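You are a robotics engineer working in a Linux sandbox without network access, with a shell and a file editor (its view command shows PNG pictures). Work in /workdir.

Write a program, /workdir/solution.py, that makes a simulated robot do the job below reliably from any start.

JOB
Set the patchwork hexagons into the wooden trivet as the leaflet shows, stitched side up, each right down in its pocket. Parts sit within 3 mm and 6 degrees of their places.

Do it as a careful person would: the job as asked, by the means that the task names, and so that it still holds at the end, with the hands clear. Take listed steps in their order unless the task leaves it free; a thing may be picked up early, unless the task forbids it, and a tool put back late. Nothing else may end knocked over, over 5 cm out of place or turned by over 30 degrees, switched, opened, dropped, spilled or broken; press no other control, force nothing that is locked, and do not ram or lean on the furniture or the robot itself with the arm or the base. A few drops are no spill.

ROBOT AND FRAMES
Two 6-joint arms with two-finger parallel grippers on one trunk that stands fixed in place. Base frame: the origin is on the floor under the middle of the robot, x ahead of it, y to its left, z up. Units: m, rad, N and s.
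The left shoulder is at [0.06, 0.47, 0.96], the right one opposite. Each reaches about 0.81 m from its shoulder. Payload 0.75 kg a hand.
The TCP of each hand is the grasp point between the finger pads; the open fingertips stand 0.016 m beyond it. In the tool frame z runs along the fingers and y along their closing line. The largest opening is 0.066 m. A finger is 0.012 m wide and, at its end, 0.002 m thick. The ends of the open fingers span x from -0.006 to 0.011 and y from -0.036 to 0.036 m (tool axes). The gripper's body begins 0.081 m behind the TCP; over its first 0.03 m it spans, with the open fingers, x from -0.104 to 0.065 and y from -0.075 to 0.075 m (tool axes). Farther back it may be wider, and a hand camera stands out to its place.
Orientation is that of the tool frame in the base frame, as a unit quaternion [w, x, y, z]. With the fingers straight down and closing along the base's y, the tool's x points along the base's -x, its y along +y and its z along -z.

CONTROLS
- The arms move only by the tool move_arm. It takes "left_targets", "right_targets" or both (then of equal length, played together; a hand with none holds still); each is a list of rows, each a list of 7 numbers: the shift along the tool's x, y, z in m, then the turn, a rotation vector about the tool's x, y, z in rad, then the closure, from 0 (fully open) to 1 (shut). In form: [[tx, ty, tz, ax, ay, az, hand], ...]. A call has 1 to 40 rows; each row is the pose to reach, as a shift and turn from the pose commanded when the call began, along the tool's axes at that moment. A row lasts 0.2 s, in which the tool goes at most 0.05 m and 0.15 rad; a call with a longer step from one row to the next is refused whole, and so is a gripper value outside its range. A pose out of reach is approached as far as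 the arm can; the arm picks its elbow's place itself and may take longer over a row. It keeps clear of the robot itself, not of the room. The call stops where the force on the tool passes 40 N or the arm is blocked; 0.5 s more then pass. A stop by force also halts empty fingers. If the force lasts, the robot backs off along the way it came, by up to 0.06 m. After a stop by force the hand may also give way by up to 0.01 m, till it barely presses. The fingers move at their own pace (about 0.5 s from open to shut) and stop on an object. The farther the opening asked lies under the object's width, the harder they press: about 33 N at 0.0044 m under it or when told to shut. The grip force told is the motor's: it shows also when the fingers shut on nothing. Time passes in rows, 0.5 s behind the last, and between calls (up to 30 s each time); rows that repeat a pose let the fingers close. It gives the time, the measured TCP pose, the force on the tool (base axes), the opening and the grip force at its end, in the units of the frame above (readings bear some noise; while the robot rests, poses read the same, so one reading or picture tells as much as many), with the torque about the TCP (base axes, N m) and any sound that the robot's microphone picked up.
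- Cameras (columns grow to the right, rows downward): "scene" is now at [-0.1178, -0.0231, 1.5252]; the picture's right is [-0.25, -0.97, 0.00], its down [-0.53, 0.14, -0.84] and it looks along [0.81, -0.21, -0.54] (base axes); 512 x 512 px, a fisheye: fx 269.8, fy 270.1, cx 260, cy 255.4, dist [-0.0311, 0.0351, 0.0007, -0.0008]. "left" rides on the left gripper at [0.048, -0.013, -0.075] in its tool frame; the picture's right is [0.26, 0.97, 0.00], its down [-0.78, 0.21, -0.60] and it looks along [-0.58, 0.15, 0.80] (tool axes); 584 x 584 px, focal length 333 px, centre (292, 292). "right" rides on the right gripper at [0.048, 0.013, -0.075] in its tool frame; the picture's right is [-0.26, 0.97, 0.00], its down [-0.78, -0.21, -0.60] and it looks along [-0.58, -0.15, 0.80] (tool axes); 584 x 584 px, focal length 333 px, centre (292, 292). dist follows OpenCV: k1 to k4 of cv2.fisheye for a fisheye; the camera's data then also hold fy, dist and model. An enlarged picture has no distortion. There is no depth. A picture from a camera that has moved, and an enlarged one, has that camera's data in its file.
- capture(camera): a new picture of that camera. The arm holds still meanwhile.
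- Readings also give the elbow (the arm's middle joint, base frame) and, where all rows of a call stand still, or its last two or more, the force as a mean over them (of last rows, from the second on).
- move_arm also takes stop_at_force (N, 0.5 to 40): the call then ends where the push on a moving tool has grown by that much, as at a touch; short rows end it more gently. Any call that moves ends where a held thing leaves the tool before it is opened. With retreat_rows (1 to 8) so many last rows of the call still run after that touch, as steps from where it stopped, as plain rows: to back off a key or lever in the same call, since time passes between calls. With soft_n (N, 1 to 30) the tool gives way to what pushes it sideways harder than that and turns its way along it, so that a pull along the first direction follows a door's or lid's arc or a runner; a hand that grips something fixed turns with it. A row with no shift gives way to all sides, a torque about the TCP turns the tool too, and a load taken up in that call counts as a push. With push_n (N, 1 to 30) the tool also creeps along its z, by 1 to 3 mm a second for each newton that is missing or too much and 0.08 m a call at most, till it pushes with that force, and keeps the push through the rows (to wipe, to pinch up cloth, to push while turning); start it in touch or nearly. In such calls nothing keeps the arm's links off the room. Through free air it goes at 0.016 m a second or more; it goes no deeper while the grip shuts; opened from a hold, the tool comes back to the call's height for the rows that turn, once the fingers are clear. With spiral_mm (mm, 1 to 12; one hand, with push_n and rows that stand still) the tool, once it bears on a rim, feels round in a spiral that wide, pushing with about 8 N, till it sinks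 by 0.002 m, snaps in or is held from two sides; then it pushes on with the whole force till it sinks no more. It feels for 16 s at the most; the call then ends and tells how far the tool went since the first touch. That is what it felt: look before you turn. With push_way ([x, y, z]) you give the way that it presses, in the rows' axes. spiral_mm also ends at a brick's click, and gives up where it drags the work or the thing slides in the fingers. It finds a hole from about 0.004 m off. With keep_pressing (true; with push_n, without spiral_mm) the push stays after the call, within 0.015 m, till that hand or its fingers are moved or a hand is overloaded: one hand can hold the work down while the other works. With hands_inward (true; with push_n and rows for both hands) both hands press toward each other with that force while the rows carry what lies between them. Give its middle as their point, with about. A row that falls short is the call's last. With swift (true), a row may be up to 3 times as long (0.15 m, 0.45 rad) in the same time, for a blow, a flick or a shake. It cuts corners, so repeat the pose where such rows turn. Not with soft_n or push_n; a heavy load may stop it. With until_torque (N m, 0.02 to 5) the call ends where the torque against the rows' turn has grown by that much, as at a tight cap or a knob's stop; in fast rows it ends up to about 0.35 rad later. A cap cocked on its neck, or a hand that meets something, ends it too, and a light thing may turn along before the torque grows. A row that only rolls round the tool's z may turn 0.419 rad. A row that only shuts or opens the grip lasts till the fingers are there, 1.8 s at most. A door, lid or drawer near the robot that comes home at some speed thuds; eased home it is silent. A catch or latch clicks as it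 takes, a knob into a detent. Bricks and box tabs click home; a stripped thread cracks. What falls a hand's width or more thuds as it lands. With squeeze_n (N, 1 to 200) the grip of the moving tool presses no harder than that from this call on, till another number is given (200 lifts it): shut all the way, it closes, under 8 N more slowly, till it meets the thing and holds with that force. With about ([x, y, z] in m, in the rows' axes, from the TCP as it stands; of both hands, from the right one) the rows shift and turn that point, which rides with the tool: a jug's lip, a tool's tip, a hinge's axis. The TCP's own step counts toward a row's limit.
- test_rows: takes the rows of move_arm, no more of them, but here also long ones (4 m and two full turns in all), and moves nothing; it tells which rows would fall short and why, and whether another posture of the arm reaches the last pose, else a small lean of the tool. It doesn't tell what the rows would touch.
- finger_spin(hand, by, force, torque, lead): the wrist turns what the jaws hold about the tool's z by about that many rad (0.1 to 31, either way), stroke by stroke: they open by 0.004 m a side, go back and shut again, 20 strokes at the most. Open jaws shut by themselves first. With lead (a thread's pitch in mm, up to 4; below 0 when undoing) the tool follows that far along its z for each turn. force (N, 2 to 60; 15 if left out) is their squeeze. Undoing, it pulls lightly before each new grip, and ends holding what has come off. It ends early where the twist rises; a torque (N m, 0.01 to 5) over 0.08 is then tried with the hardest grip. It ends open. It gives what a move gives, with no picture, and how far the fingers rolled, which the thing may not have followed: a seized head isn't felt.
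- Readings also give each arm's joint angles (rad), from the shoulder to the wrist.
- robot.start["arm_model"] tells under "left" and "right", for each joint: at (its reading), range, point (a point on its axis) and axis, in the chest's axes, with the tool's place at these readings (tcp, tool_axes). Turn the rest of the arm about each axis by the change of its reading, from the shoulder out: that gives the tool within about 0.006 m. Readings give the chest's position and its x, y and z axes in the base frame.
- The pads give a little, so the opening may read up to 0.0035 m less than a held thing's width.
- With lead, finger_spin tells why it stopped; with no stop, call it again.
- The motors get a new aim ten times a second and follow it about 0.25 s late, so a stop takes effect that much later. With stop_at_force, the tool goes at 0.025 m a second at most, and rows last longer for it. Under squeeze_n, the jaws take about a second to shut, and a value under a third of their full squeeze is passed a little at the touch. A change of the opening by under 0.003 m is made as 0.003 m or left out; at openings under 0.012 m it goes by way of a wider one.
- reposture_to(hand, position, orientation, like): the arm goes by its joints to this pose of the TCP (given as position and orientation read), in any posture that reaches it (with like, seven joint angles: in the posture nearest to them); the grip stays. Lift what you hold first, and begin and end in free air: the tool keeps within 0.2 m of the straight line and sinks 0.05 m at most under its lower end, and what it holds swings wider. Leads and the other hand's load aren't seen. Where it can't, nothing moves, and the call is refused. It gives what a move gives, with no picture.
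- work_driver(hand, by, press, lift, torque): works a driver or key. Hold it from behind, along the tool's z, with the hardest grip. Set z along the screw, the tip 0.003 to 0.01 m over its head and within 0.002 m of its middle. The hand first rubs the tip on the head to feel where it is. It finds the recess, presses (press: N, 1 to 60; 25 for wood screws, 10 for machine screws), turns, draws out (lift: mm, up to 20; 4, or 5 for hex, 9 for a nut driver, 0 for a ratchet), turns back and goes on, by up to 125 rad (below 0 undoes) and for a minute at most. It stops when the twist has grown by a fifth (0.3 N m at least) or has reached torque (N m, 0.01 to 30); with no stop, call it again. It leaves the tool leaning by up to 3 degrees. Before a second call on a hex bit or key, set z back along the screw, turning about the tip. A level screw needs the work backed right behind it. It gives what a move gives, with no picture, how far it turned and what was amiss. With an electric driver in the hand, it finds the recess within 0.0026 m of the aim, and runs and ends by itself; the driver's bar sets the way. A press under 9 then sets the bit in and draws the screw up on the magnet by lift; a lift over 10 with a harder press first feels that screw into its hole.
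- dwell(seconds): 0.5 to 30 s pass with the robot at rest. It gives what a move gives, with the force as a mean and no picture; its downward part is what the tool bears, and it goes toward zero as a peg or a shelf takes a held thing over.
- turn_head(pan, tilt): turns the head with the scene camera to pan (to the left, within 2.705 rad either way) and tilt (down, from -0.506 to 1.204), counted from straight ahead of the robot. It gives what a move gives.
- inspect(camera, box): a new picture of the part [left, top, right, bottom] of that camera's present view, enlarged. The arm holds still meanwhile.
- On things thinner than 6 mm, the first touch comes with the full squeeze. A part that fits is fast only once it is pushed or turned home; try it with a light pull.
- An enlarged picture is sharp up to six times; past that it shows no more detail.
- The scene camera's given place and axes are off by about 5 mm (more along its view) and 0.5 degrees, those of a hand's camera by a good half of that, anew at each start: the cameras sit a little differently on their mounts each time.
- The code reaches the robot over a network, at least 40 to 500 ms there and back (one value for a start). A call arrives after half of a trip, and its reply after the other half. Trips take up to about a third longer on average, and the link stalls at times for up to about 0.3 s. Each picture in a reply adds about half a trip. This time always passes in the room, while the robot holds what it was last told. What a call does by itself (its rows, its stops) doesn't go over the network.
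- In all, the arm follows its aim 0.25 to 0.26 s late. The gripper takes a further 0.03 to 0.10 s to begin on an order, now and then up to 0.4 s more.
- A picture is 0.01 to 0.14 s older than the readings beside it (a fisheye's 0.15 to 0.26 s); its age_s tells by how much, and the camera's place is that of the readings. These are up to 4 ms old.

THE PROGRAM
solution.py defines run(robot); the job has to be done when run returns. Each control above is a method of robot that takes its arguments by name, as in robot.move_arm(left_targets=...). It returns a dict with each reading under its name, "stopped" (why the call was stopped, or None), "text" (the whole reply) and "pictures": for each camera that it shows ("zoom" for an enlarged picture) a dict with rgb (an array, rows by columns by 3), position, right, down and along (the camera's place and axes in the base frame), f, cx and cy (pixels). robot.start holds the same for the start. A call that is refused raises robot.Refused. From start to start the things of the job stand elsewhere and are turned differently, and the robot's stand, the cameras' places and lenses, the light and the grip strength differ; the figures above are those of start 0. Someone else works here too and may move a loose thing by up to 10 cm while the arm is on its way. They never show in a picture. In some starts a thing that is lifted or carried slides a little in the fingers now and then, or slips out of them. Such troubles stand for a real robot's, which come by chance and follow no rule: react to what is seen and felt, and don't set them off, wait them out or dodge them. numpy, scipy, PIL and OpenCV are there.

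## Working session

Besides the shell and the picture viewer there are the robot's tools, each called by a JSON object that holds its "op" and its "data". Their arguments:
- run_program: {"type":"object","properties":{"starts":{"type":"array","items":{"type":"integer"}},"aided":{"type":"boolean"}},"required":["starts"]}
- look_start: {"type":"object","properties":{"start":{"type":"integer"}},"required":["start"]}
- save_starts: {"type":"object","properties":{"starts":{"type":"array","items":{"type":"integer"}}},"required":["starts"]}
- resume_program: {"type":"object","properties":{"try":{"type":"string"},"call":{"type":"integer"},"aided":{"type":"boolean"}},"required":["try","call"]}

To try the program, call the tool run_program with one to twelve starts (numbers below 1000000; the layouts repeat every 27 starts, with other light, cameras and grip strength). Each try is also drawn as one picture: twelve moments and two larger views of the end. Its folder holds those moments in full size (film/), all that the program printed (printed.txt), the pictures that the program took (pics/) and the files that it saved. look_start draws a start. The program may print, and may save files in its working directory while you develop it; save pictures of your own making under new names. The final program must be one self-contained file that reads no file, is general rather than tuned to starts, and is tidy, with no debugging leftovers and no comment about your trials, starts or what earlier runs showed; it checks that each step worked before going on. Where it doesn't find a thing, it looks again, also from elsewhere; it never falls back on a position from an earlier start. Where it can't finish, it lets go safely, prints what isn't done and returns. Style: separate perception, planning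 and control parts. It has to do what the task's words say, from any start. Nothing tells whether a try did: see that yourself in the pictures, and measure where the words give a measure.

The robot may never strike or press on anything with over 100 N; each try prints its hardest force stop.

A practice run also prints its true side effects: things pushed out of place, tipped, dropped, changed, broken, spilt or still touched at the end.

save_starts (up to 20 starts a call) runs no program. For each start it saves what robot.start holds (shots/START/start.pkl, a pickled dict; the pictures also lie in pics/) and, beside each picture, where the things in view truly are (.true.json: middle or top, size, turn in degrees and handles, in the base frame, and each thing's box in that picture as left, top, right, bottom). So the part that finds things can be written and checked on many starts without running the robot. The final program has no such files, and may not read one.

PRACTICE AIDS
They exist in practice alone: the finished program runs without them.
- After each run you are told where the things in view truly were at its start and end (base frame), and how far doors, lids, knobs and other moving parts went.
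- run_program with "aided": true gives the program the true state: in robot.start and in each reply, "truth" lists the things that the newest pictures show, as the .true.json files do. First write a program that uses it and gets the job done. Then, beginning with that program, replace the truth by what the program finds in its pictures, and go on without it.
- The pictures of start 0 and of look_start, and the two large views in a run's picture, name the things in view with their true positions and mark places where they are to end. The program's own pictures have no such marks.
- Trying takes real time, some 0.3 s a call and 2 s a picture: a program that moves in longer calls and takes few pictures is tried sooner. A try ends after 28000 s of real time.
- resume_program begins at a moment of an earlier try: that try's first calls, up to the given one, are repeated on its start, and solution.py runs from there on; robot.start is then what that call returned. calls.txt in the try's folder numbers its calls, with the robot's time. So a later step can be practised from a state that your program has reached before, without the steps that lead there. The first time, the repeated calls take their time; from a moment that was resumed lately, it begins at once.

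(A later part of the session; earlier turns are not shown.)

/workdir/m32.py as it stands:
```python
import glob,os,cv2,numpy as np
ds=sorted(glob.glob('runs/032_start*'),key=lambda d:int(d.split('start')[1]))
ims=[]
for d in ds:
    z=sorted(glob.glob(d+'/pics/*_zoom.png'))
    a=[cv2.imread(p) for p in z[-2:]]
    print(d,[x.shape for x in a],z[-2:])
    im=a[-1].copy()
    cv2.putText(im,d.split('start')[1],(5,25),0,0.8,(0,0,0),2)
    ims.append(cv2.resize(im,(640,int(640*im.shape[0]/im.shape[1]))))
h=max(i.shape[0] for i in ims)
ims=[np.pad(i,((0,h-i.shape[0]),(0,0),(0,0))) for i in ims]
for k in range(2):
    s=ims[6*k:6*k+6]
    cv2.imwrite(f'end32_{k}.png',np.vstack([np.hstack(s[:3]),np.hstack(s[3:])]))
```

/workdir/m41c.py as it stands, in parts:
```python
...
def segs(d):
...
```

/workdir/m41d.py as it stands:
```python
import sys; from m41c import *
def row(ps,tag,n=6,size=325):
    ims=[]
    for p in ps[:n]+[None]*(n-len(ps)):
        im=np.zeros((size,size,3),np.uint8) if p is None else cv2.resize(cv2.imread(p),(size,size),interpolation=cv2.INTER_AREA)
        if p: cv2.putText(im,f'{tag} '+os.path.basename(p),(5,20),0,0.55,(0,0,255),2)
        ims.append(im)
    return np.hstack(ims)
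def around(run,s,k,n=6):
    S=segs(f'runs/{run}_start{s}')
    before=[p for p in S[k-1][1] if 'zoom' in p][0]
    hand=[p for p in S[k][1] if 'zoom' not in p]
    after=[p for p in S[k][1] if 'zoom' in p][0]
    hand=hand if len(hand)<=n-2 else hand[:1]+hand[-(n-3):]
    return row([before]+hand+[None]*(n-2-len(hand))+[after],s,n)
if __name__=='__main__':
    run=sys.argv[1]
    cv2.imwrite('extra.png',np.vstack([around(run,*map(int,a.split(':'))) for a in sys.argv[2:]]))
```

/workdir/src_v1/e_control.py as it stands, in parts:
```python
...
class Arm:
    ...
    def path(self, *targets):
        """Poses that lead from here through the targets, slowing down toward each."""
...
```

{"op": "run_program", "data": {"starts": [71121,26133,851663,692959,505068,277541,361782,43778,631057,922064,852946,175409], "aided": false}}

```text
start 71121: the program ran to its end; ended at 565 s after 346 calls; force stops 0; side effects: none; picture: runs/042_start71121/film.png
truly, at the start (base frame, m): trivet base middle [0.47, 0.15, 0.756], turned -90.0 degrees; yellow hexagon middle [0.504, 0.337, 0.756], turned 118.0 degrees; yellow hexagon middle [0.587, 0.337, 0.756], turned 105.0 degrees; red hexagon middle [0.462, -0.122, 0.756], turned 123.0 degrees; red hexagon middle [0.611, -0.038, 0.756], turned 58.0 degrees; pink hexagon middle [0.559, -0.159, 0.756], turned 11.0 degrees; pink hexagon middle [0.42, 0.337, 0.756], turned 103.0 degrees; blue hexagon middle [0.545, 0.414, 0.756], turned 164.0 degrees; blue hexagon middle [0.284, -0.036, 0.755], turned 71.0 degrees; blue hexagon middle [0.337, 0.337, 0.756], turned 136.0 degrees; blue hexagon middle [0.42, -0.037, 0.756], turned 100.0 degrees; green hexagon middle [0.462, 0.422, 0.756], turned 138.0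 degrees; green hexagon middle [0.434, -0.252, 0.749], turned -144.0 degrees; green hexagon middle [0.368, 0.441, 0.756], turned -178.0 degrees; green hexagon middle [0.504, -0.037, 0.756], turned 98.0 degrees; trivet parts board middle [0.462, 0.15, 0.744], turned -90.0 degrees
truly, at the end (base frame, m): trivet base middle [0.476, 0.149, 0.756], turned -91.0 degrees; yellow hexagon middle [0.487, 0.149, 0.766], turned 89.0 degrees; yellow hexagon middle [0.438, 0.149, 0.766], turned 89.0 degrees; red hexagon middle [0.463, 0.192, 0.766], turned 89.0 degrees; red hexagon middle [0.462, 0.106, 0.766], turned 89.0 degrees; pink hexagon middle [0.388, 0.15, 0.766], turned 90.0 degrees; pink hexagon middle [0.538, 0.147, 0.766], turned 89.0 degrees; blue hexagon middle [0.513, 0.191, 0.766], turned 149.0 degrees; blue hexagon middle [0.412, 0.106, 0.766], turned 29.0 degrees; blue hexagon middle [0.413, 0.193, 0.766], turned 149.0 degrees; blue hexagon middle [0.512, 0.105, 0.766], turned 150.0 degrees; green hexagon middle [0.489, 0.235, 0.766], turned 89.0 degrees; green hexagon middle [0.486, 0.061, 0.766], turned -91.0 degrees; green hexagon middle [0.438, 0.236, 0.766], turned 150.0 degrees; green hexagon middle [0.436, 0.063, 0.766], turned 89.0 degrees; red napkin middle [0.595, 0.574, 0.762], its own corners [[0.506, 0.659, 0.759], [0.505, 0.494, 0.744], [0.674, 0.493, 0.771], [0.67, 0.659, 0.779]], 42% lying open
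Done: all hexagons sit in their pockets.

start 26133: the program ran to its end; ended at 576 s after 378 calls; force stops 0; side effects: none; picture: runs/042_start26133/film.png
truly, at the start (base frame, m): trivet base middle [0.57, 0.05, 0.756], turned -90.0 degrees; yellow hexagon middle [0.604, 0.237, 0.756], turned 118.0 degrees; yellow hexagon middle [0.717, 0.229, 0.756], turned -139.0 degrees; red hexagon middle [0.562, -0.222, 0.756], turned 123.0 degrees; red hexagon middle [0.687, -0.137, 0.756], turned 124.0 degrees; pink hexagon middle [0.672, -0.288, 0.753], turned 46.0 degrees; pink hexagon middle [0.52, 0.237, 0.756], turned 103.0 degrees; blue hexagon middle [0.645, 0.322, 0.756], turned 107.0 degrees; blue hexagon middle [0.429, -0.134, 0.756], turned -45.0 degrees; blue hexagon middle [0.437, 0.237, 0.756], turned 136.0 degrees; blue hexagon middle [0.52, -0.137, 0.756], turned 100.0 degrees; green hexagon middle [0.562, 0.322, 0.756], turned 138.0 degrees; green hexagon middle [0.479, -0.222, 0.756], turned 98.0 degrees; green hexagon middle [0.483, 0.342, 0.756], turned 11.0 degrees; green hexagon middle [0.604, -0.137, 0.756], turned 98.0 degrees; trivet parts board middle [0.562, 0.05, 0.744], turned -90.0 degrees
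truly, at the end (base frame, m): trivet base middle [0.574, 0.045, 0.756], turned -89.0 degrees; yellow hexagon middle [0.536, 0.045, 0.766], turned 91.0 degrees; yellow hexagon middle [0.586, 0.046, 0.766], turned -148.0 degrees; red hexagon middle [0.562, 0.002, 0.766], turned 151.0 degrees; red hexagon middle [0.561, 0.088, 0.766], turned 151.0 degrees; pink hexagon middle [0.636, 0.046, 0.766], turned 30.0 degrees; pink hexagon middle [0.486, 0.044, 0.766], turned 90.0 degrees; blue hexagon middle [0.611, 0.002, 0.766], turned 31.0 degrees; blue hexagon middle [0.51, 0.088, 0.766], turned 32.0 degrees; blue hexagon middle [0.61, 0.09, 0.766], turned 91.0 degrees; blue hexagon middle [0.511, 0.001, 0.766], turned 91.0 degrees; green hexagon middle [0.535, 0.132, 0.766], turned 151.0 degrees; green hexagon middle [0.537, -0.042, 0.766], turned 91.0 degrees; green hexagon middle [0.585, 0.132, 0.766], turned -29.0 degrees; green hexagon middle [0.588, -0.041, 0.766], turned 151.0 degrees
Done: all hexagons sit in their pockets.

start 851663: the program ran to its end; ended at 493 s after 330 calls; force stops 0; side effects: none; picture: runs/042_start851663/film.png
truly, at the start (base frame, m): trivet base middle [0.519, 0.046, 0.756], turned -90.0 degrees; yellow hexagon middle [0.553, 0.233, 0.756], turned 118.0 degrees; yellow hexagon middle [0.636, 0.233, 0.756], turned 105.0 degrees; red hexagon middle [0.51, -0.226, 0.756], turned 122.0 degrees; red hexagon middle [0.635, -0.141, 0.756], turned 124.0 degrees; pink hexagon middle [0.593, -0.226, 0.756], turned 91.0 degrees; pink hexagon middle [0.444, 0.224, 0.756], turned -174.0 degrees; blue hexagon middle [0.594, 0.318, 0.756], turned 107.0 degrees; blue hexagon middle [0.33, -0.072, 0.754], turned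 -113.0 degrees; blue hexagon middle [0.356, 0.221, 0.756], turned -115.0 degrees; blue hexagon middle [0.468, -0.141, 0.756], turned 99.0 degrees; green hexagon middle [0.511, 0.318, 0.756], turned 138.0 degrees; green hexagon middle [0.413, -0.246, 0.756], turned 124.0 degrees; green hexagon middle [0.424, 0.362, 0.756], turned -11.0 degrees; green hexagon middle [0.538, -0.147, 0.756], turned 3.0 degrees; trivet parts board middle [0.511, 0.046, 0.744], turned -90.0 degrees
truly, at the end (base frame, m): trivet base middle [0.521, 0.048, 0.756], turned -91.0 degrees; yellow hexagon middle [0.533, 0.048, 0.766], turned 90.0 degrees; yellow hexagon middle [0.483, 0.049, 0.766], turned 149.0 degrees; red hexagon middle [0.507, 0.005, 0.766], turned 149.0 degrees; red hexagon middle [0.509, 0.091, 0.766], turned 149.0 degrees; pink hexagon middle [0.433, 0.05, 0.766], turned 149.0 degrees; pink hexagon middle [0.583, 0.047, 0.766], turned 149.0 degrees; blue hexagon middle [0.559, 0.09, 0.766], turned 89.0 degrees; blue hexagon middle [0.459, 0.093, 0.766], turned -92.0 degrees; blue hexagon middle [0.556, 0.004, 0.766], turned -151.0 degrees; blue hexagon middle [0.457, 0.006, 0.766], turned 88.0 degrees; green hexagon middle [0.535, 0.134, 0.766], turned 149.0 degrees; green hexagon middle [0.481, -0.038, 0.766], turned 89.0 degrees; green hexagon middle [0.484, 0.136, 0.766], turned -31.0 degrees; green hexagon middle [0.531, -0.039, 0.766], turned 29.0 degrees
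Done: all hexagons sit in their pockets.

start 692959: the program ran to its end; ended at 691 s after 359 calls; force stops 0; side effects: none; picture: runs/042_start692959/film.png
truly, at the start (base frame, m): trivet base middle [0.523, 0.09, 0.756], turned -89.0 degrees; yellow hexagon middle [0.555, 0.277, 0.756], turned 119.0 degrees; yellow hexagon middle [0.638, 0.278, 0.756], turned 105.0 degrees; red hexagon middle [0.518, -0.182, 0.756], turned 123.0 degrees; red hexagon middle [0.648, -0.113, 0.756], turned -91.0 degrees; pink hexagon middle [0.601, -0.181, 0.756], turned 91.0 degrees; pink hexagon middle [0.471, 0.277, 0.756], turned 104.0 degrees; blue hexagon middle [0.62, 0.358, 0.756], turned 2.0 degrees; blue hexagon middle [0.341, -0.008, 0.755], turned -7.0 degrees; blue hexagon middle [0.348, 0.34, 0.756], turned 171.0 degrees; blue hexagon middle [0.453, -0.093, 0.756], turned 48.0 degrees; green hexagon middle [0.489, 0.397, 0.756], turned -104.0 degrees; green hexagon middle [0.377, -0.19, 0.756], turned -171.0 degrees; green hexagon middle [0.381, 0.408, 0.756], turned 173.0 degrees; green hexagon middle [0.559, -0.097, 0.756], turned 98.0 degrees; trivet parts board middle [0.515, 0.09, 0.744], turned -89.0 degrees
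truly, at the end (base frame, m): trivet base middle [0.524, 0.09, 0.756], turned -90.0 degrees; yellow hexagon middle [0.536, 0.09, 0.766], turned 90.0 degrees; yellow hexagon middle [0.486, 0.09, 0.766], turned 90.0 degrees; red hexagon middle [0.511, 0.047, 0.766], turned 150.0 degrees; red hexagon middle [0.512, 0.133, 0.766], turned -150.0 degrees; pink hexagon middle [0.436, 0.09, 0.766], turned 150.0 degrees; pink hexagon middle [0.586, 0.09, 0.766], turned 90.0 degrees; blue hexagon middle [0.461, 0.046, 0.766], turned -30.0 degrees; blue hexagon middle [0.461, 0.133, 0.766], turned 30.0 degrees; blue hexagon middle [0.561, 0.047, 0.766], turned 90.0 degrees; blue hexagon middle [0.561, 0.133, 0.766], turned 30.0 degrees; green hexagon middle [0.536, 0.177, 0.766], turned -150.0 degrees; green hexagon middle [0.536, 0.003, 0.766], turned -150.0 degrees; green hexagon middle [0.486, 0.177, 0.766], turned 150.0 degrees; green hexagon middle [0.487, 0.004, 0.766], turned 90.0 degrees; red napkin middle [0.645, 0.524, 0.762], its own corners [[0.556, 0.609, 0.759], [0.555, 0.444, 0.744], [0.724, 0.443, 0.771], [0.72, 0.609, 0.779]], 42% lying open
Done: all hexagons sit in their pockets.

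start 505068: the program ran to its end; ended at 604 s after 350 calls; force stops 0; side effects: none; picture: runs/042_start505068/film.png
truly, at the start (base frame, m): trivet base middle [0.525, 0.102, 0.756], turned -90.0 degrees; yellow hexagon middle [0.56, 0.288, 0.756], turned 118.0 degrees; yellow hexagon middle [0.643, 0.288, 0.756], turned 104.0 degrees; red hexagon middle [0.515, -0.17, 0.756], turned 122.0 degrees; red hexagon middle [0.641, -0.086, 0.756], turned 124.0 degrees; pink hexagon middle [0.601, -0.218, 0.756], turned -118.0 degrees; pink hexagon middle [0.476, 0.289, 0.756], turned 103.0 degrees; blue hexagon middle [0.601, 0.373, 0.756], turned 106.0 degrees; blue hexagon middle [0.39, -0.097, 0.756], turned 111.0 degrees; blue hexagon middle [0.382, 0.285, 0.756], turned 59.0 degrees; blue hexagon middle [0.474, -0.085, 0.756], turned 99.0 degrees; green hexagon middle [0.518, 0.374, 0.756], turned 138.0 degrees; green hexagon middle [0.435, -0.298, 0.749], turned -11.0 degrees; green hexagon middle [0.435, 0.374, 0.756], turned 127.0 degrees; green hexagon middle [0.544, -0.076, 0.756], turned -102.0 degrees; trivet parts board middle [0.517, 0.102, 0.744], turned -90.0 degrees
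truly, at the end (base frame, m): trivet base middle [0.53, 0.102, 0.756], turned -91.0 degrees; yellow hexagon middle [0.541, 0.102, 0.766], turned 89.0 degrees; yellow hexagon middle [0.491, 0.104, 0.766], turned 89.0 degrees; red hexagon middle [0.516, 0.06, 0.766], turned 149.0 degrees; red hexagon middle [0.517, 0.146, 0.766], turned 149.0 degrees; pink hexagon middle [0.442, 0.104, 0.766], turned -91.0 degrees; pink hexagon middle [0.592, 0.101, 0.766], turned 89.0 degrees; blue hexagon middle [0.567, 0.145, 0.766], turned 88.0 degrees; blue hexagon middle [0.566, 0.059, 0.766], turned 89.0 degrees; blue hexagon middle [0.467, 0.147, 0.766], turned 89.0 degrees; blue hexagon middle [0.465, 0.06, 0.766], turned 89.0 degrees; green hexagon middle [0.544, 0.189, 0.766], turned 89.0 degrees; green hexagon middle [0.54, 0.015, 0.766], turned 29.0 degrees; green hexagon middle [0.493, 0.19, 0.766], turned 89.0 degrees; green hexagon middle [0.489, 0.016, 0.766], turned -91.0 degrees; red napkin middle [0.645, 0.524, 0.762], its own corners [[0.556, 0.609, 0.759], [0.555, 0.444, 0.744], [0.724, 0.443, 0.771], [0.72, 0.609, 0.779]], 42% lying open
Done: all hexagons sit in their pockets.

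start 277541: the program ran to its end; ended at 623 s after 363 calls; force stops 0; side effects: none; picture: runs/042_start277541/film.png
truly, at the start (base frame, m): trivet base middle [0.567, 0.036, 0.756], turned -91.0 degrees; yellow hexagon middle [0.604, 0.223, 0.756], turned 117.0 degrees; yellow hexagon middle [0.716, 0.244, 0.756], turned -173.0 degrees; red hexagon middle [0.554, -0.236, 0.756], turned 122.0 degrees; red hexagon middle [0.681, -0.153, 0.756], turned 124.0 degrees; pink hexagon middle [0.642, -0.282, 0.756], turned 66.0 degrees; pink hexagon middle [0.52, 0.224, 0.756], turned 102.0 degrees; blue hexagon middle [0.661, 0.322, 0.756], turned 145.0 degrees; blue hexagon middle [0.41, -0.142, 0.756], turned -84.0 degrees; blue hexagon middle [0.43, 0.263, 0.756], turned -12.0 degrees; blue hexagon middle [0.514, -0.15, 0.756], turned 99.0 degrees; green hexagon middle [0.563, 0.308, 0.756], turned 137.0 degrees; green hexagon middle [0.462, -0.271, 0.756], turned -7.0 degrees; green hexagon middle [0.465, 0.356, 0.756], turned -30.0 degrees; green hexagon middle [0.598, -0.151, 0.756], turned 97.0 degrees; trivet parts board middle [0.559, 0.036, 0.744], turned -91.0 degrees
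truly, at the end (base frame, m): trivet base middle [0.571, 0.036, 0.756], turned -92.0 degrees; yellow hexagon middle [0.533, 0.037, 0.766], turned 88.0 degrees; yellow hexagon middle [0.583, 0.035, 0.766], turned 149.0 degrees; red hexagon middle [0.556, -0.007, 0.766], turned 148.0 degrees; red hexagon middle [0.56, 0.079, 0.766], turned 148.0 degrees; pink hexagon middle [0.633, 0.034, 0.766], turned 88.0 degrees; pink hexagon middle [0.483, 0.038, 0.766], turned 28.0 degrees; blue hexagon middle [0.509, 0.081, 0.766], turned 88.0 degrees; blue hexagon middle [0.607, -0.009, 0.766], turned -32.0 degrees; blue hexagon middle [0.61, 0.078, 0.766], turned -92.0 degrees; blue hexagon middle [0.507, -0.006, 0.766], turned 148.0 degrees; green hexagon middle [0.586, 0.122, 0.766], turned 88.0 degrees; green hexagon middle [0.581, -0.052, 0.766], turned 28.0 degrees; green hexagon middle [0.535, 0.124, 0.766], turned -32.0 degrees; green hexagon middle [0.53, -0.05, 0.766], turned 148.0 degrees
Done: all hexagons sit in their pockets.

start 361782: the program ran to its end; ended at 693 s after 367 calls; force stops 0; side effects: none; picture: runs/042_start361782/film.png
truly, at the start (base frame, m): trivet base middle [0.531, 0.096, 0.756], turned -90.0 degrees; yellow hexagon middle [0.566, 0.283, 0.756], turned 118.0 degrees; yellow hexagon middle [0.681, 0.304, 0.756], turned 74.0 degrees; red hexagon middle [0.522, -0.176, 0.756], turned 122.0 degrees; red hexagon middle [0.647, -0.091, 0.756], turned 124.0 degrees; pink hexagon middle [0.622, -0.209, 0.756], turned -26.0 degrees; pink hexagon middle [0.482, 0.283, 0.756], turned 103.0 degrees; blue hexagon middle [0.631, 0.38, 0.756], turned 178.0 degrees; blue hexagon middle [0.339, -0.054, 0.754],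 turned -73.0 degrees; blue hexagon middle [0.355, 0.326, 0.756], turned 38.0 degrees; blue hexagon middle [0.48, -0.091, 0.756], turned 99.0 degrees; green hexagon middle [0.524, 0.368, 0.756], turned 138.0 degrees; green hexagon middle [0.424, -0.231, 0.755], turned 139.0 degrees; green hexagon middle [0.424, 0.419, 0.756], turned -83.0 degrees; green hexagon middle [0.564, -0.091, 0.756], turned 97.0 degrees; trivet parts board middle [0.523, 0.096, 0.744], turned -90.0 degrees
truly, at the end (base frame, m): trivet base middle [0.531, 0.097, 0.756], turned -90.0 degrees; yellow hexagon middle [0.543, 0.097, 0.766], turned 90.0 degrees; yellow hexagon middle [0.493, 0.098, 0.766], turned 90.0 degrees; red hexagon middle [0.518, 0.054, 0.766], turned -150.0 degrees; red hexagon middle [0.519, 0.141, 0.766], turned 150.0 degrees; pink hexagon middle [0.443, 0.098, 0.766], turned 29.0 degrees; pink hexagon middle [0.593, 0.097, 0.766], turned 89.0 degrees; blue hexagon middle [0.569, 0.14, 0.766], turned 150.0 degrees; blue hexagon middle [0.568, 0.054, 0.766], turned -30.0 degrees; blue hexagon middle [0.468, 0.141, 0.766], turned 30.0 degrees; blue hexagon middle [0.468, 0.054, 0.766], turned 150.0 degrees; green hexagon middle [0.544, 0.184, 0.766], turned 150.0 degrees; green hexagon middle [0.543, 0.01, 0.766], turned -150.0 degrees; green hexagon middle [0.493, 0.185, 0.766], turned -151.0 degrees; green hexagon middle [0.492, 0.011, 0.766], turned 90.0 degrees; red napkin middle [0.645, 0.524, 0.762], its own corners [[0.556, 0.609, 0.759], [0.555, 0.444, 0.744], [0.724, 0.444, 0.771], [0.72, 0.609, 0.779]], 42% lying open
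Done: all hexagons sit in their pockets.

start 43778: the program ran to its end; ended at 499 s after 336 calls; force stops 0; side effects: none; picture: runs/042_start43778/film.png
truly, at the start (base frame, m): trivet base middle [0.52, 0.1, 0.756], turned -90.0 degrees; yellow hexagon middle [0.554, 0.287, 0.756], turned 118.0 degrees; yellow hexagon middle [0.637, 0.287, 0.756], turned 105.0 degrees; red hexagon middle [0.512, -0.172, 0.756], turned 123.0 degrees; red hexagon middle [0.637, -0.087, 0.756], turned 124.0 degrees; pink hexagon middle [0.619, -0.225, 0.755], turned -167.0 degrees; pink hexagon middle [0.47, 0.287, 0.756], turned 103.0 degrees; blue hexagon middle [0.595, 0.372, 0.756], turned 107.0 degrees; blue hexagon middle [0.339, -0.08, 0.756], turned -14.0 degrees; blue hexagon middle [0.344, 0.278, 0.756], turned -15.0 degrees; blue hexagon middle [0.47, -0.087, 0.756], turned 100.0 degrees; green hexagon middle [0.512, 0.372, 0.756], turned 138.0 degrees; green hexagon middle [0.419, -0.23, 0.754], turned 9.0 degrees; green hexagon middle [0.413, 0.389, 0.756], turned -124.0 degrees; green hexagon middle [0.554, -0.087, 0.756], turned 98.0 degrees; trivet parts board middle [0.512, 0.1, 0.744], turned -90.0 degrees
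truly, at the end (base frame, m): trivet base middle [0.522, 0.101, 0.756], turned -92.0 degrees; yellow hexagon middle [0.534, 0.101, 0.766], turned 88.0 degrees; yellow hexagon middle [0.484, 0.103, 0.766], turned 88.0 degrees; red hexagon middle [0.511, 0.145, 0.766], turned 148.0 degrees; red hexagon middle [0.508, 0.059, 0.766], turned 148.0 degrees; pink hexagon middle [0.434, 0.104, 0.766], turned -92.0 degrees; pink hexagon middle [0.584, 0.099, 0.766], turned 88.0 degrees; blue hexagon middle [0.56, 0.144, 0.766], turned 88.0 degrees; blue hexagon middle [0.558, 0.057, 0.766], turned 28.0 degrees; blue hexagon middle [0.46, 0.147, 0.766], turned -32.0 degrees; blue hexagon middle [0.458, 0.06, 0.766], turned 148.0 degrees; green hexagon middle [0.537, 0.187, 0.766], turned 148.0 degrees; green hexagon middle [0.531, 0.014, 0.766], turned 89.0 degrees; green hexagon middle [0.487, 0.189, 0.766], turned -152.0 degrees; green hexagon middle [0.481, 0.015, 0.766], turned 88.0 degrees; red napkin middle [0.645, 0.524, 0.762], its own corners [[0.556, 0.609, 0.759], [0.555, 0.444, 0.744], [0.724, 0.443, 0.771], [0.72, 0.609, 0.779]], 42% lying open
Done: all hexagons sit in their pockets.

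start 631057: the program ran to its end; ended at 608 s after 391 calls; force stops 0; side effects: none; picture: runs/042_start631057/film.png
truly, at the start (base frame, m): trivet base middle [0.524, 0.084, 0.756], turned -91.0 degrees; yellow hexagon middle [0.56, 0.271, 0.756], turned 117.0 degrees; yellow hexagon middle [0.643, 0.27, 0.756], turned 104.0 degrees; red hexagon middle [0.512, -0.187, 0.756], turned 122.0 degrees; red hexagon middle [0.63, -0.089, 0.756], turned -162.0 degrees; pink hexagon middle [0.582, -0.205, 0.756], turned 89.0 degrees; pink hexagon middle [0.476, 0.272, 0.756], turned 102.0 degrees; blue hexagon middle [0.603, 0.355, 0.756], turned 106.0 degrees; blue hexagon middle [0.388, -0.101, 0.756], turned 144.0 degrees; blue hexagon middle [0.377, 0.292, 0.756], turned -98.0 degrees; blue hexagon middle [0.471, -0.102, 0.756], turned 99.0 degrees; green hexagon middle [0.51, 0.445, 0.749], turned 5.0 degrees; green hexagon middle [0.426, -0.232, 0.756], turned 24.0 degrees; green hexagon middle [0.432, 0.411, 0.755], turned -34.0 degrees; green hexagon middle [0.555, -0.103, 0.756], turned 97.0 degrees; trivet parts board middle [0.516, 0.085, 0.744], turned -91.0 degrees
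truly, at the end (base frame, m): trivet base middle [0.523, 0.081, 0.756], turned -92.0 degrees; yellow hexagon middle [0.534, 0.081, 0.766], turned 88.0 degrees; yellow hexagon middle [0.485, 0.082, 0.766], turned 88.0 degrees; red hexagon middle [0.508, 0.039, 0.766], turned 149.0 degrees; red hexagon middle [0.511, 0.125, 0.766], turned -152.0 degrees; pink hexagon middle [0.435, 0.084, 0.766], turned 148.0 degrees; pink hexagon middle [0.584, 0.08, 0.766], turned 28.0 degrees; blue hexagon middle [0.561, 0.124, 0.766], turned 88.0 degrees; blue hexagon middle [0.558, 0.037, 0.766], turned 148.0 degrees; blue hexagon middle [0.461, 0.127, 0.766], turned -92.0 degrees; blue hexagon middle [0.458, 0.04, 0.766], turned 148.0 degrees; green hexagon middle [0.538, 0.167, 0.766], turned -32.0 degrees; green hexagon middle [0.532, -0.006, 0.766], turned 28.0 degrees; green hexagon middle [0.487, 0.169, 0.766], turned -92.0 degrees; green hexagon middle [0.482, -0.004, 0.766], turned 87.0 degrees; red napkin middle [0.645, 0.524, 0.762], its own corners [[0.556, 0.609, 0.759], [0.555, 0.443, 0.744], [0.724, 0.444, 0.771], [0.72, 0.609, 0.779]], 42% lying open
Done: all hexagons sit in their pockets.

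start 922064: the program ran to its end; ended at 579 s after 328 calls; force stops 0; side effects: none; picture: runs/042_start922064/film.png
truly, at the start (base frame, m): trivet base middle [0.52, 0.05, 0.756], turned -90.0 degrees; yellow hexagon middle [0.554, 0.237, 0.756], turned 118.0 degrees; yellow hexagon middle [0.637, 0.237, 0.756], turned 105.0 degrees; red hexagon middle [0.512, -0.222, 0.756], turned 123.0 degrees; red hexagon middle [0.637, -0.137, 0.756], turned 124.0 degrees; pink hexagon middle [0.595, -0.222, 0.756], turned 91.0 degrees; pink hexagon middle [0.47, 0.237, 0.756], turned 103.0 degrees; blue hexagon middle [0.595, 0.322, 0.756], turned 107.0 degrees; blue hexagon middle [0.387, -0.137, 0.756], turned 145.0 degrees; blue hexagon middle [0.387, 0.237, 0.756], turned 136.0 degrees; blue hexagon middle [0.47, -0.137, 0.756], turned 100.0 degrees; green hexagon middle [0.512, 0.322, 0.756], turned 138.0 degrees; green hexagon middle [0.488, -0.352, 0.749], turned -21.0 degrees; green hexagon middle [0.429, 0.322, 0.756], turned 127.0 degrees; green hexagon middle [0.545, -0.129, 0.756], turned 61.0 degrees; trivet parts board middle [0.512, 0.05, 0.744], turned -90.0 degrees
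truly, at the end (base frame, m): trivet base middle [0.523, 0.049, 0.756], turned -90.0 degrees; yellow hexagon middle [0.535, 0.049, 0.766], turned 90.0 degrees; yellow hexagon middle [0.485, 0.05, 0.766], turned 89.0 degrees; red hexagon middle [0.51, 0.007, 0.766], turned 150.0 degrees; red hexagon middle [0.51, 0.093, 0.766], turned 150.0 degrees; pink hexagon middle [0.435, 0.049, 0.766], turned 150.0 degrees; pink hexagon middle [0.585, 0.05, 0.766], turned 30.0 degrees; blue hexagon middle [0.56, 0.093, 0.766], turned 90.0 degrees; blue hexagon middle [0.56, 0.006, 0.766], turned 150.0 degrees; blue hexagon middle [0.46, 0.006, 0.766], turned 90.0 degrees; blue hexagon middle [0.46, 0.093, 0.766], turned 150.0 degrees; green hexagon middle [0.535, 0.136, 0.766], turned 150.0 degrees; green hexagon middle [0.485, -0.037, 0.766], turned -30.0 degrees; green hexagon middle [0.485, 0.136, 0.766], turned 90.0 degrees; green hexagon middle [0.535, -0.037, 0.766], turned 90.0 degrees; red napkin middle [0.645, 0.474, 0.762], its own corners [[0.556, 0.559, 0.759], [0.555, 0.394, 0.744], [0.724, 0.393, 0.771], [0.72, 0.559, 0.779]], 42% lying open
Done: all hexagons sit in their pockets.

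start 852946: the program ran to its end; ended at 444 s after 310 calls; force stops 0; side effects: none; picture: runs/042_start852946/film.png
truly, at the start (base frame, m): trivet base middle [0.47, 0.05, 0.756], turned -90.0 degrees; yellow hexagon middle [0.504, 0.237, 0.756], turned 118.0 degrees; yellow hexagon middle [0.587, 0.237, 0.756], turned 105.0 degrees; red hexagon middle [0.462, -0.222, 0.756], turned 123.0 degrees; red hexagon middle [0.587, -0.137, 0.756], turned 124.0 degrees; pink hexagon middle [0.61, -0.316, 0.749], turned -150.0 degrees; pink hexagon middle [0.42, 0.237, 0.756], turned 103.0 degrees; blue hexagon middle [0.551, 0.346, 0.756], turned -83.0 degrees; blue hexagon middle [0.337, -0.137, 0.756], turned 145.0 degrees; blue hexagon middle [0.304, 0.261, 0.756], turned 87.0 degrees; blue hexagon middle [0.42, -0.137, 0.756], turned 100.0 degrees; green hexagon middle [0.462, 0.322, 0.756], turned 138.0 degrees; green hexagon middle [0.459, -0.316, 0.749], turned 64.0 degrees; green hexagon middle [0.379, 0.322, 0.756], turned 127.0 degrees; green hexagon middle [0.504, -0.137, 0.756], turned 98.0 degrees; trivet parts board middle [0.462, 0.05, 0.744], turned -90.0 degrees
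truly, at the end (base frame, m): trivet base middle [0.475, 0.046, 0.756], turned -90.0 degrees; yellow hexagon middle [0.438, 0.047, 0.766], turned 89.0 degrees; yellow hexagon middle [0.487, 0.046, 0.766], turned 90.0 degrees; red hexagon middle [0.463, 0.089, 0.766], turned 150.0 degrees; red hexagon middle [0.462, 0.003, 0.766], turned 150.0 degrees; pink hexagon middle [0.387, 0.047, 0.766], turned -90.0 degrees; pink hexagon middle [0.537, 0.046, 0.766], turned 30.0 degrees; blue hexagon middle [0.512, 0.09, 0.766], turned -90.0 degrees; blue hexagon middle [0.512, 0.003, 0.766], turned 150.0 degrees; blue hexagon middle [0.412, 0.003, 0.766], turned 90.0 degrees; blue hexagon middle [0.412, 0.09, 0.766], turned 90.0 degrees; green hexagon middle [0.487, 0.133, 0.766], turned 150.0 degrees; green hexagon middle [0.437, -0.04, 0.766], turned 90.0 degrees; green hexagon middle [0.437, 0.133, 0.766], turned 150.0 degrees; green hexagon middle [0.488, -0.04, 0.766], turned 90.0 degrees; red napkin middle [0.595, 0.474, 0.762], its own corners [[0.506, 0.559, 0.759], [0.505, 0.394, 0.744], [0.674, 0.393, 0.771], [0.67, 0.559, 0.779]], 42% lying open
Done: all hexagons sit in their pockets.

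start 175409: the program ran to its end; ended at 549 s after 392 calls; force stops 0; side effects: none; picture: runs/042_start175409/film.png
truly, at the start (base frame, m): trivet base middle [0.52, 0.1, 0.756], turned -90.0 degrees; yellow hexagon middle [0.554, 0.287, 0.756], turned 118.0 degrees; yellow hexagon middle [0.637, 0.287, 0.756], turned 105.0 degrees; red hexagon middle [0.512, -0.172, 0.756], turned 123.0 degrees; red hexagon middle [0.637, -0.087, 0.756], turned 124.0 degrees; pink hexagon middle [0.541, -0.326, 0.749], turned -64.0 degrees; pink hexagon middle [0.47, 0.287, 0.756], turned 103.0 degrees; blue hexagon middle [0.595, 0.372, 0.756], turned 107.0 degrees; blue hexagon middle [0.338, -0.081, 0.756], turned 87.0 degrees; blue hexagon middle [0.367, 0.269, 0.756], turned 163.0 degrees; blue hexagon middle [0.47, -0.087, 0.756], turned 100.0 degrees; green hexagon middle [0.512, 0.372, 0.756], turned 138.0 degrees; green hexagon middle [0.422, -0.217, 0.756], turned -118.0 degrees; green hexagon middle [0.429, 0.372, 0.756], turned 127.0 degrees; green hexagon middle [0.554, -0.087, 0.756], turned 98.0 degrees; trivet parts board middle [0.512, 0.1, 0.744], turned -90.0 degrees
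truly, at the end (base frame, m): trivet base middle [0.52, 0.103, 0.756], turned -89.0 degrees; yellow hexagon middle [0.532, 0.103, 0.766], turned 91.0 degrees; yellow hexagon middle [0.482, 0.103, 0.766], turned 91.0 degrees; red hexagon middle [0.507, 0.06, 0.766], turned 150.0 degrees; red hexagon middle [0.507, 0.146, 0.766], turned 151.0 degrees; pink hexagon middle [0.582, 0.104, 0.766], turned -29.0 degrees; pink hexagon middle [0.432, 0.102, 0.766], turned 91.0 degrees; blue hexagon middle [0.557, 0.147, 0.766], turned 90.0 degrees; blue hexagon middle [0.457, 0.146, 0.766], turned 150.0 degrees; blue hexagon middle [0.558, 0.061, 0.766], turned 151.0 degrees; blue hexagon middle [0.458, 0.059, 0.766], turned 91.0 degrees; green hexagon middle [0.532, 0.19, 0.766], turned 91.0 degrees; green hexagon middle [0.533, 0.016, 0.766], turned -89.0 degrees; green hexagon middle [0.481, 0.19, 0.766], turned 91.0 degrees; green hexagon middle [0.483, 0.016, 0.766], turned 91.0 degrees; red napkin middle [0.645, 0.524, 0.762], its own corners [[0.556, 0.609, 0.759], [0.555, 0.444, 0.744], [0.724, 0.443, 0.771], [0.72, 0.609, 0.779]], 42% lying open
Done: all hexagons sit in their pockets.
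```

```bash
cd /workdir; export OMP_NUM_THREADS=1; cmp solution.py final_v9.py && echo same; for d in runs/042_*; do echo $d dwell=$(grep -c dwell $d/calls.txt) head=$(grep -c turn_head $d/calls.txt) "$(cat $d/printed.txt | tr '\n' '|')"; done; sed -e "s/032_start/042_start/; s/end32_/end42_/" m32.py > m42.py; python m42.py >/dev/null; python m41c.py 042
```

```text
same
runs/042_start175409 dwell=0 head=1 Done: all hexagons sit in their pockets.|
runs/042_start26133 dwell=0 head=1 Done: all hexagons sit in their pockets.|
runs/042_start277541 dwell=0 head=1 Done: all hexagons sit in their pockets.|
runs/042_start361782 dwell=0 head=1 Done: all hexagons sit in their pockets.|
runs/042_start43778 dwell=0 head=1 Done: all hexagons sit in their pockets.|
runs/042_start505068 dwell=0 head=1 Done: all hexagons sit in their pockets.|
runs/042_start631057 dwell=0 head=1 Done: all hexagons sit in their pockets.|
runs/042_start692959 dwell=0 head=1 Done: all hexagons sit in their pockets.|
runs/042_start71121 dwell=0 head=1 Done: all hexagons sit in their pockets.|
runs/042_start851663 dwell=0 head=1 Done: all hexagons sit in their pockets.|
runs/042_start852946 dwell=0 head=1 Done: all hexagons sit in their pockets.|
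runs/042_start922064 dwell=0 head=1 Done: all hexagons sit in their pockets.|
26133 14 extra: [(4, 'RcmcmmmcmmmmmcmmcmmmmRII'), (7, 'RcmcmmmcmmcmmmmRII'), (10, 'RcRII'), (11, 'RcmcmmmmcmmmmmcmmmmmcmmcmcmcmmcRII')]
43778 14 extra: [(4, 'RcmcmmmcmmcmmmmRII'), (12, 'RcRRcRII')]
71121 14 extra: [(4, 'RcmcmmmcmmmmmcmmcmcmcmcmmcRII'), (11, 'RcmcmmmcmmmmmRII')]
175409 14 extra: [(2, 'RcmcmmmcmmmmmcmmmmmcmmcmcmcmmcRII'), (4, 'RcmcmmmcmmmmmcmmcmmmmRII'), (7, 'RcmcmmmcmmcmmmmRII'), (10, 'RcmcmmmcmmmmmcmmmmmcmmcmcmcmcmmcRII'), (13, 'RcmcmmmmcmmmmmcmmcmcmcmmcRII')]
277541 14 extra: [(4, 'RcmcmmmcmmcmmmmRII'), (7, 'RcmcmcmmmmcmmcmmmmRII')]
361782 14 extra: [(2, 'RcmcmmmmcmmmmmcmmcmcmcmmcRII'), (4, 'RcmcmmmmcmmcmmmmmRII'), (9, 'RcmcmmmcmmcmcmcmcmcmcmcmmcRII'), (12, 'RcmcmmmcmmmmmcmmmmmcmmcmcmcmmcRII')]
505068 14 extra: [(4, 'RcmcmmmmcmmmmmcmmcmmmmmRII'), (14, 'RcmcmmmmcmmmmmcmmmmmcmmcmcmcmmcRII')]
631057 15 extra: [(4, 'RcmcmmmcmmmmmcmmcmmmmRII'), (8, 'RcmcmmmmcmmmmmcmmcmcmcmmcRII'), (16, 'RcRRcmcmRII'), (17, 'RcRRcRRcmcmmmmcmmcmcmcmmcRII')]
692959 14 extra: [(4, 'RcmcmmmcmmmmmcmmcmmmmmRII'), (15, 'RcRRcRRcmcmmmmcmmcmcmcmmcRII')]
851663 14 extra: [(2, 'RcmcmmmRII'), (7, 'RcmcmmmmcmmmmmcmmcmcmcmmcRII'), (10, 'RcmcmmmmcmmcmcmcmcmcmcmmcRII')]
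852946 14 extra: []
922064 14 extra: [(13, 'RcmcmRII')]
```

```bash
cd /workdir; export OMP_NUM_THREADS=1; python m41d.py 042 71121:11 851663:2 43778:12 26133:10 922064:13 631057:16; python - <<'E'
from m41c import *
for k,(g,p) in enumerate(segs('runs/042_start631057')): print(k,g,os.path.basename(p[0]))
E
```

```text
0 RRhcI 005_scene.png
1 RcmcmmmmcmmcmcmcmmcRII 008_left.png
2 RcmcmmmmcmmcmcmcmmcRII 035_left.png
3 RcmcmmmcmmcmcmcmmcRII 062_right.png
4 RcmcmmmcmmmmmcmmcmmmmRII 088_right.png
5 RcmcmmmcmmcmcmcmmcRII 117_left.png
6 RcmcmmmcmmcmcmcmcmcmmcRII 142_right.png
7 RcmcmmmmcmmcmcmcmmcRII 170_left.png
8 RcmcmmmmcmmmmmcmmcmcmcmmcRII 195_left.png
9 RcmcmmmcmmcmcmcmcmmcRII 226_left.png
10 RcmcmmmmcmmcmcmcmmcRII 251_left.png
11 RcmcmmmcmmcmcmcmcmmcRII 275_right.png
12 RcmcmmmmmcmmcmcmcmcmmcRII 299_left.png
13 RcmcmmmcmmcmcmcmmcRII 326_left.png
14 RcmcmmmcmmcmcmcmcmmcRII 348_right.png
15 RcRRcmcmmmmcmmcmcmcmmcRII 373_right.png
16 RcRRcmcmRII 399_left.png
17 RcRRcRRcmcmmmmcmmcmcmcmmcRII 410_left.png
```

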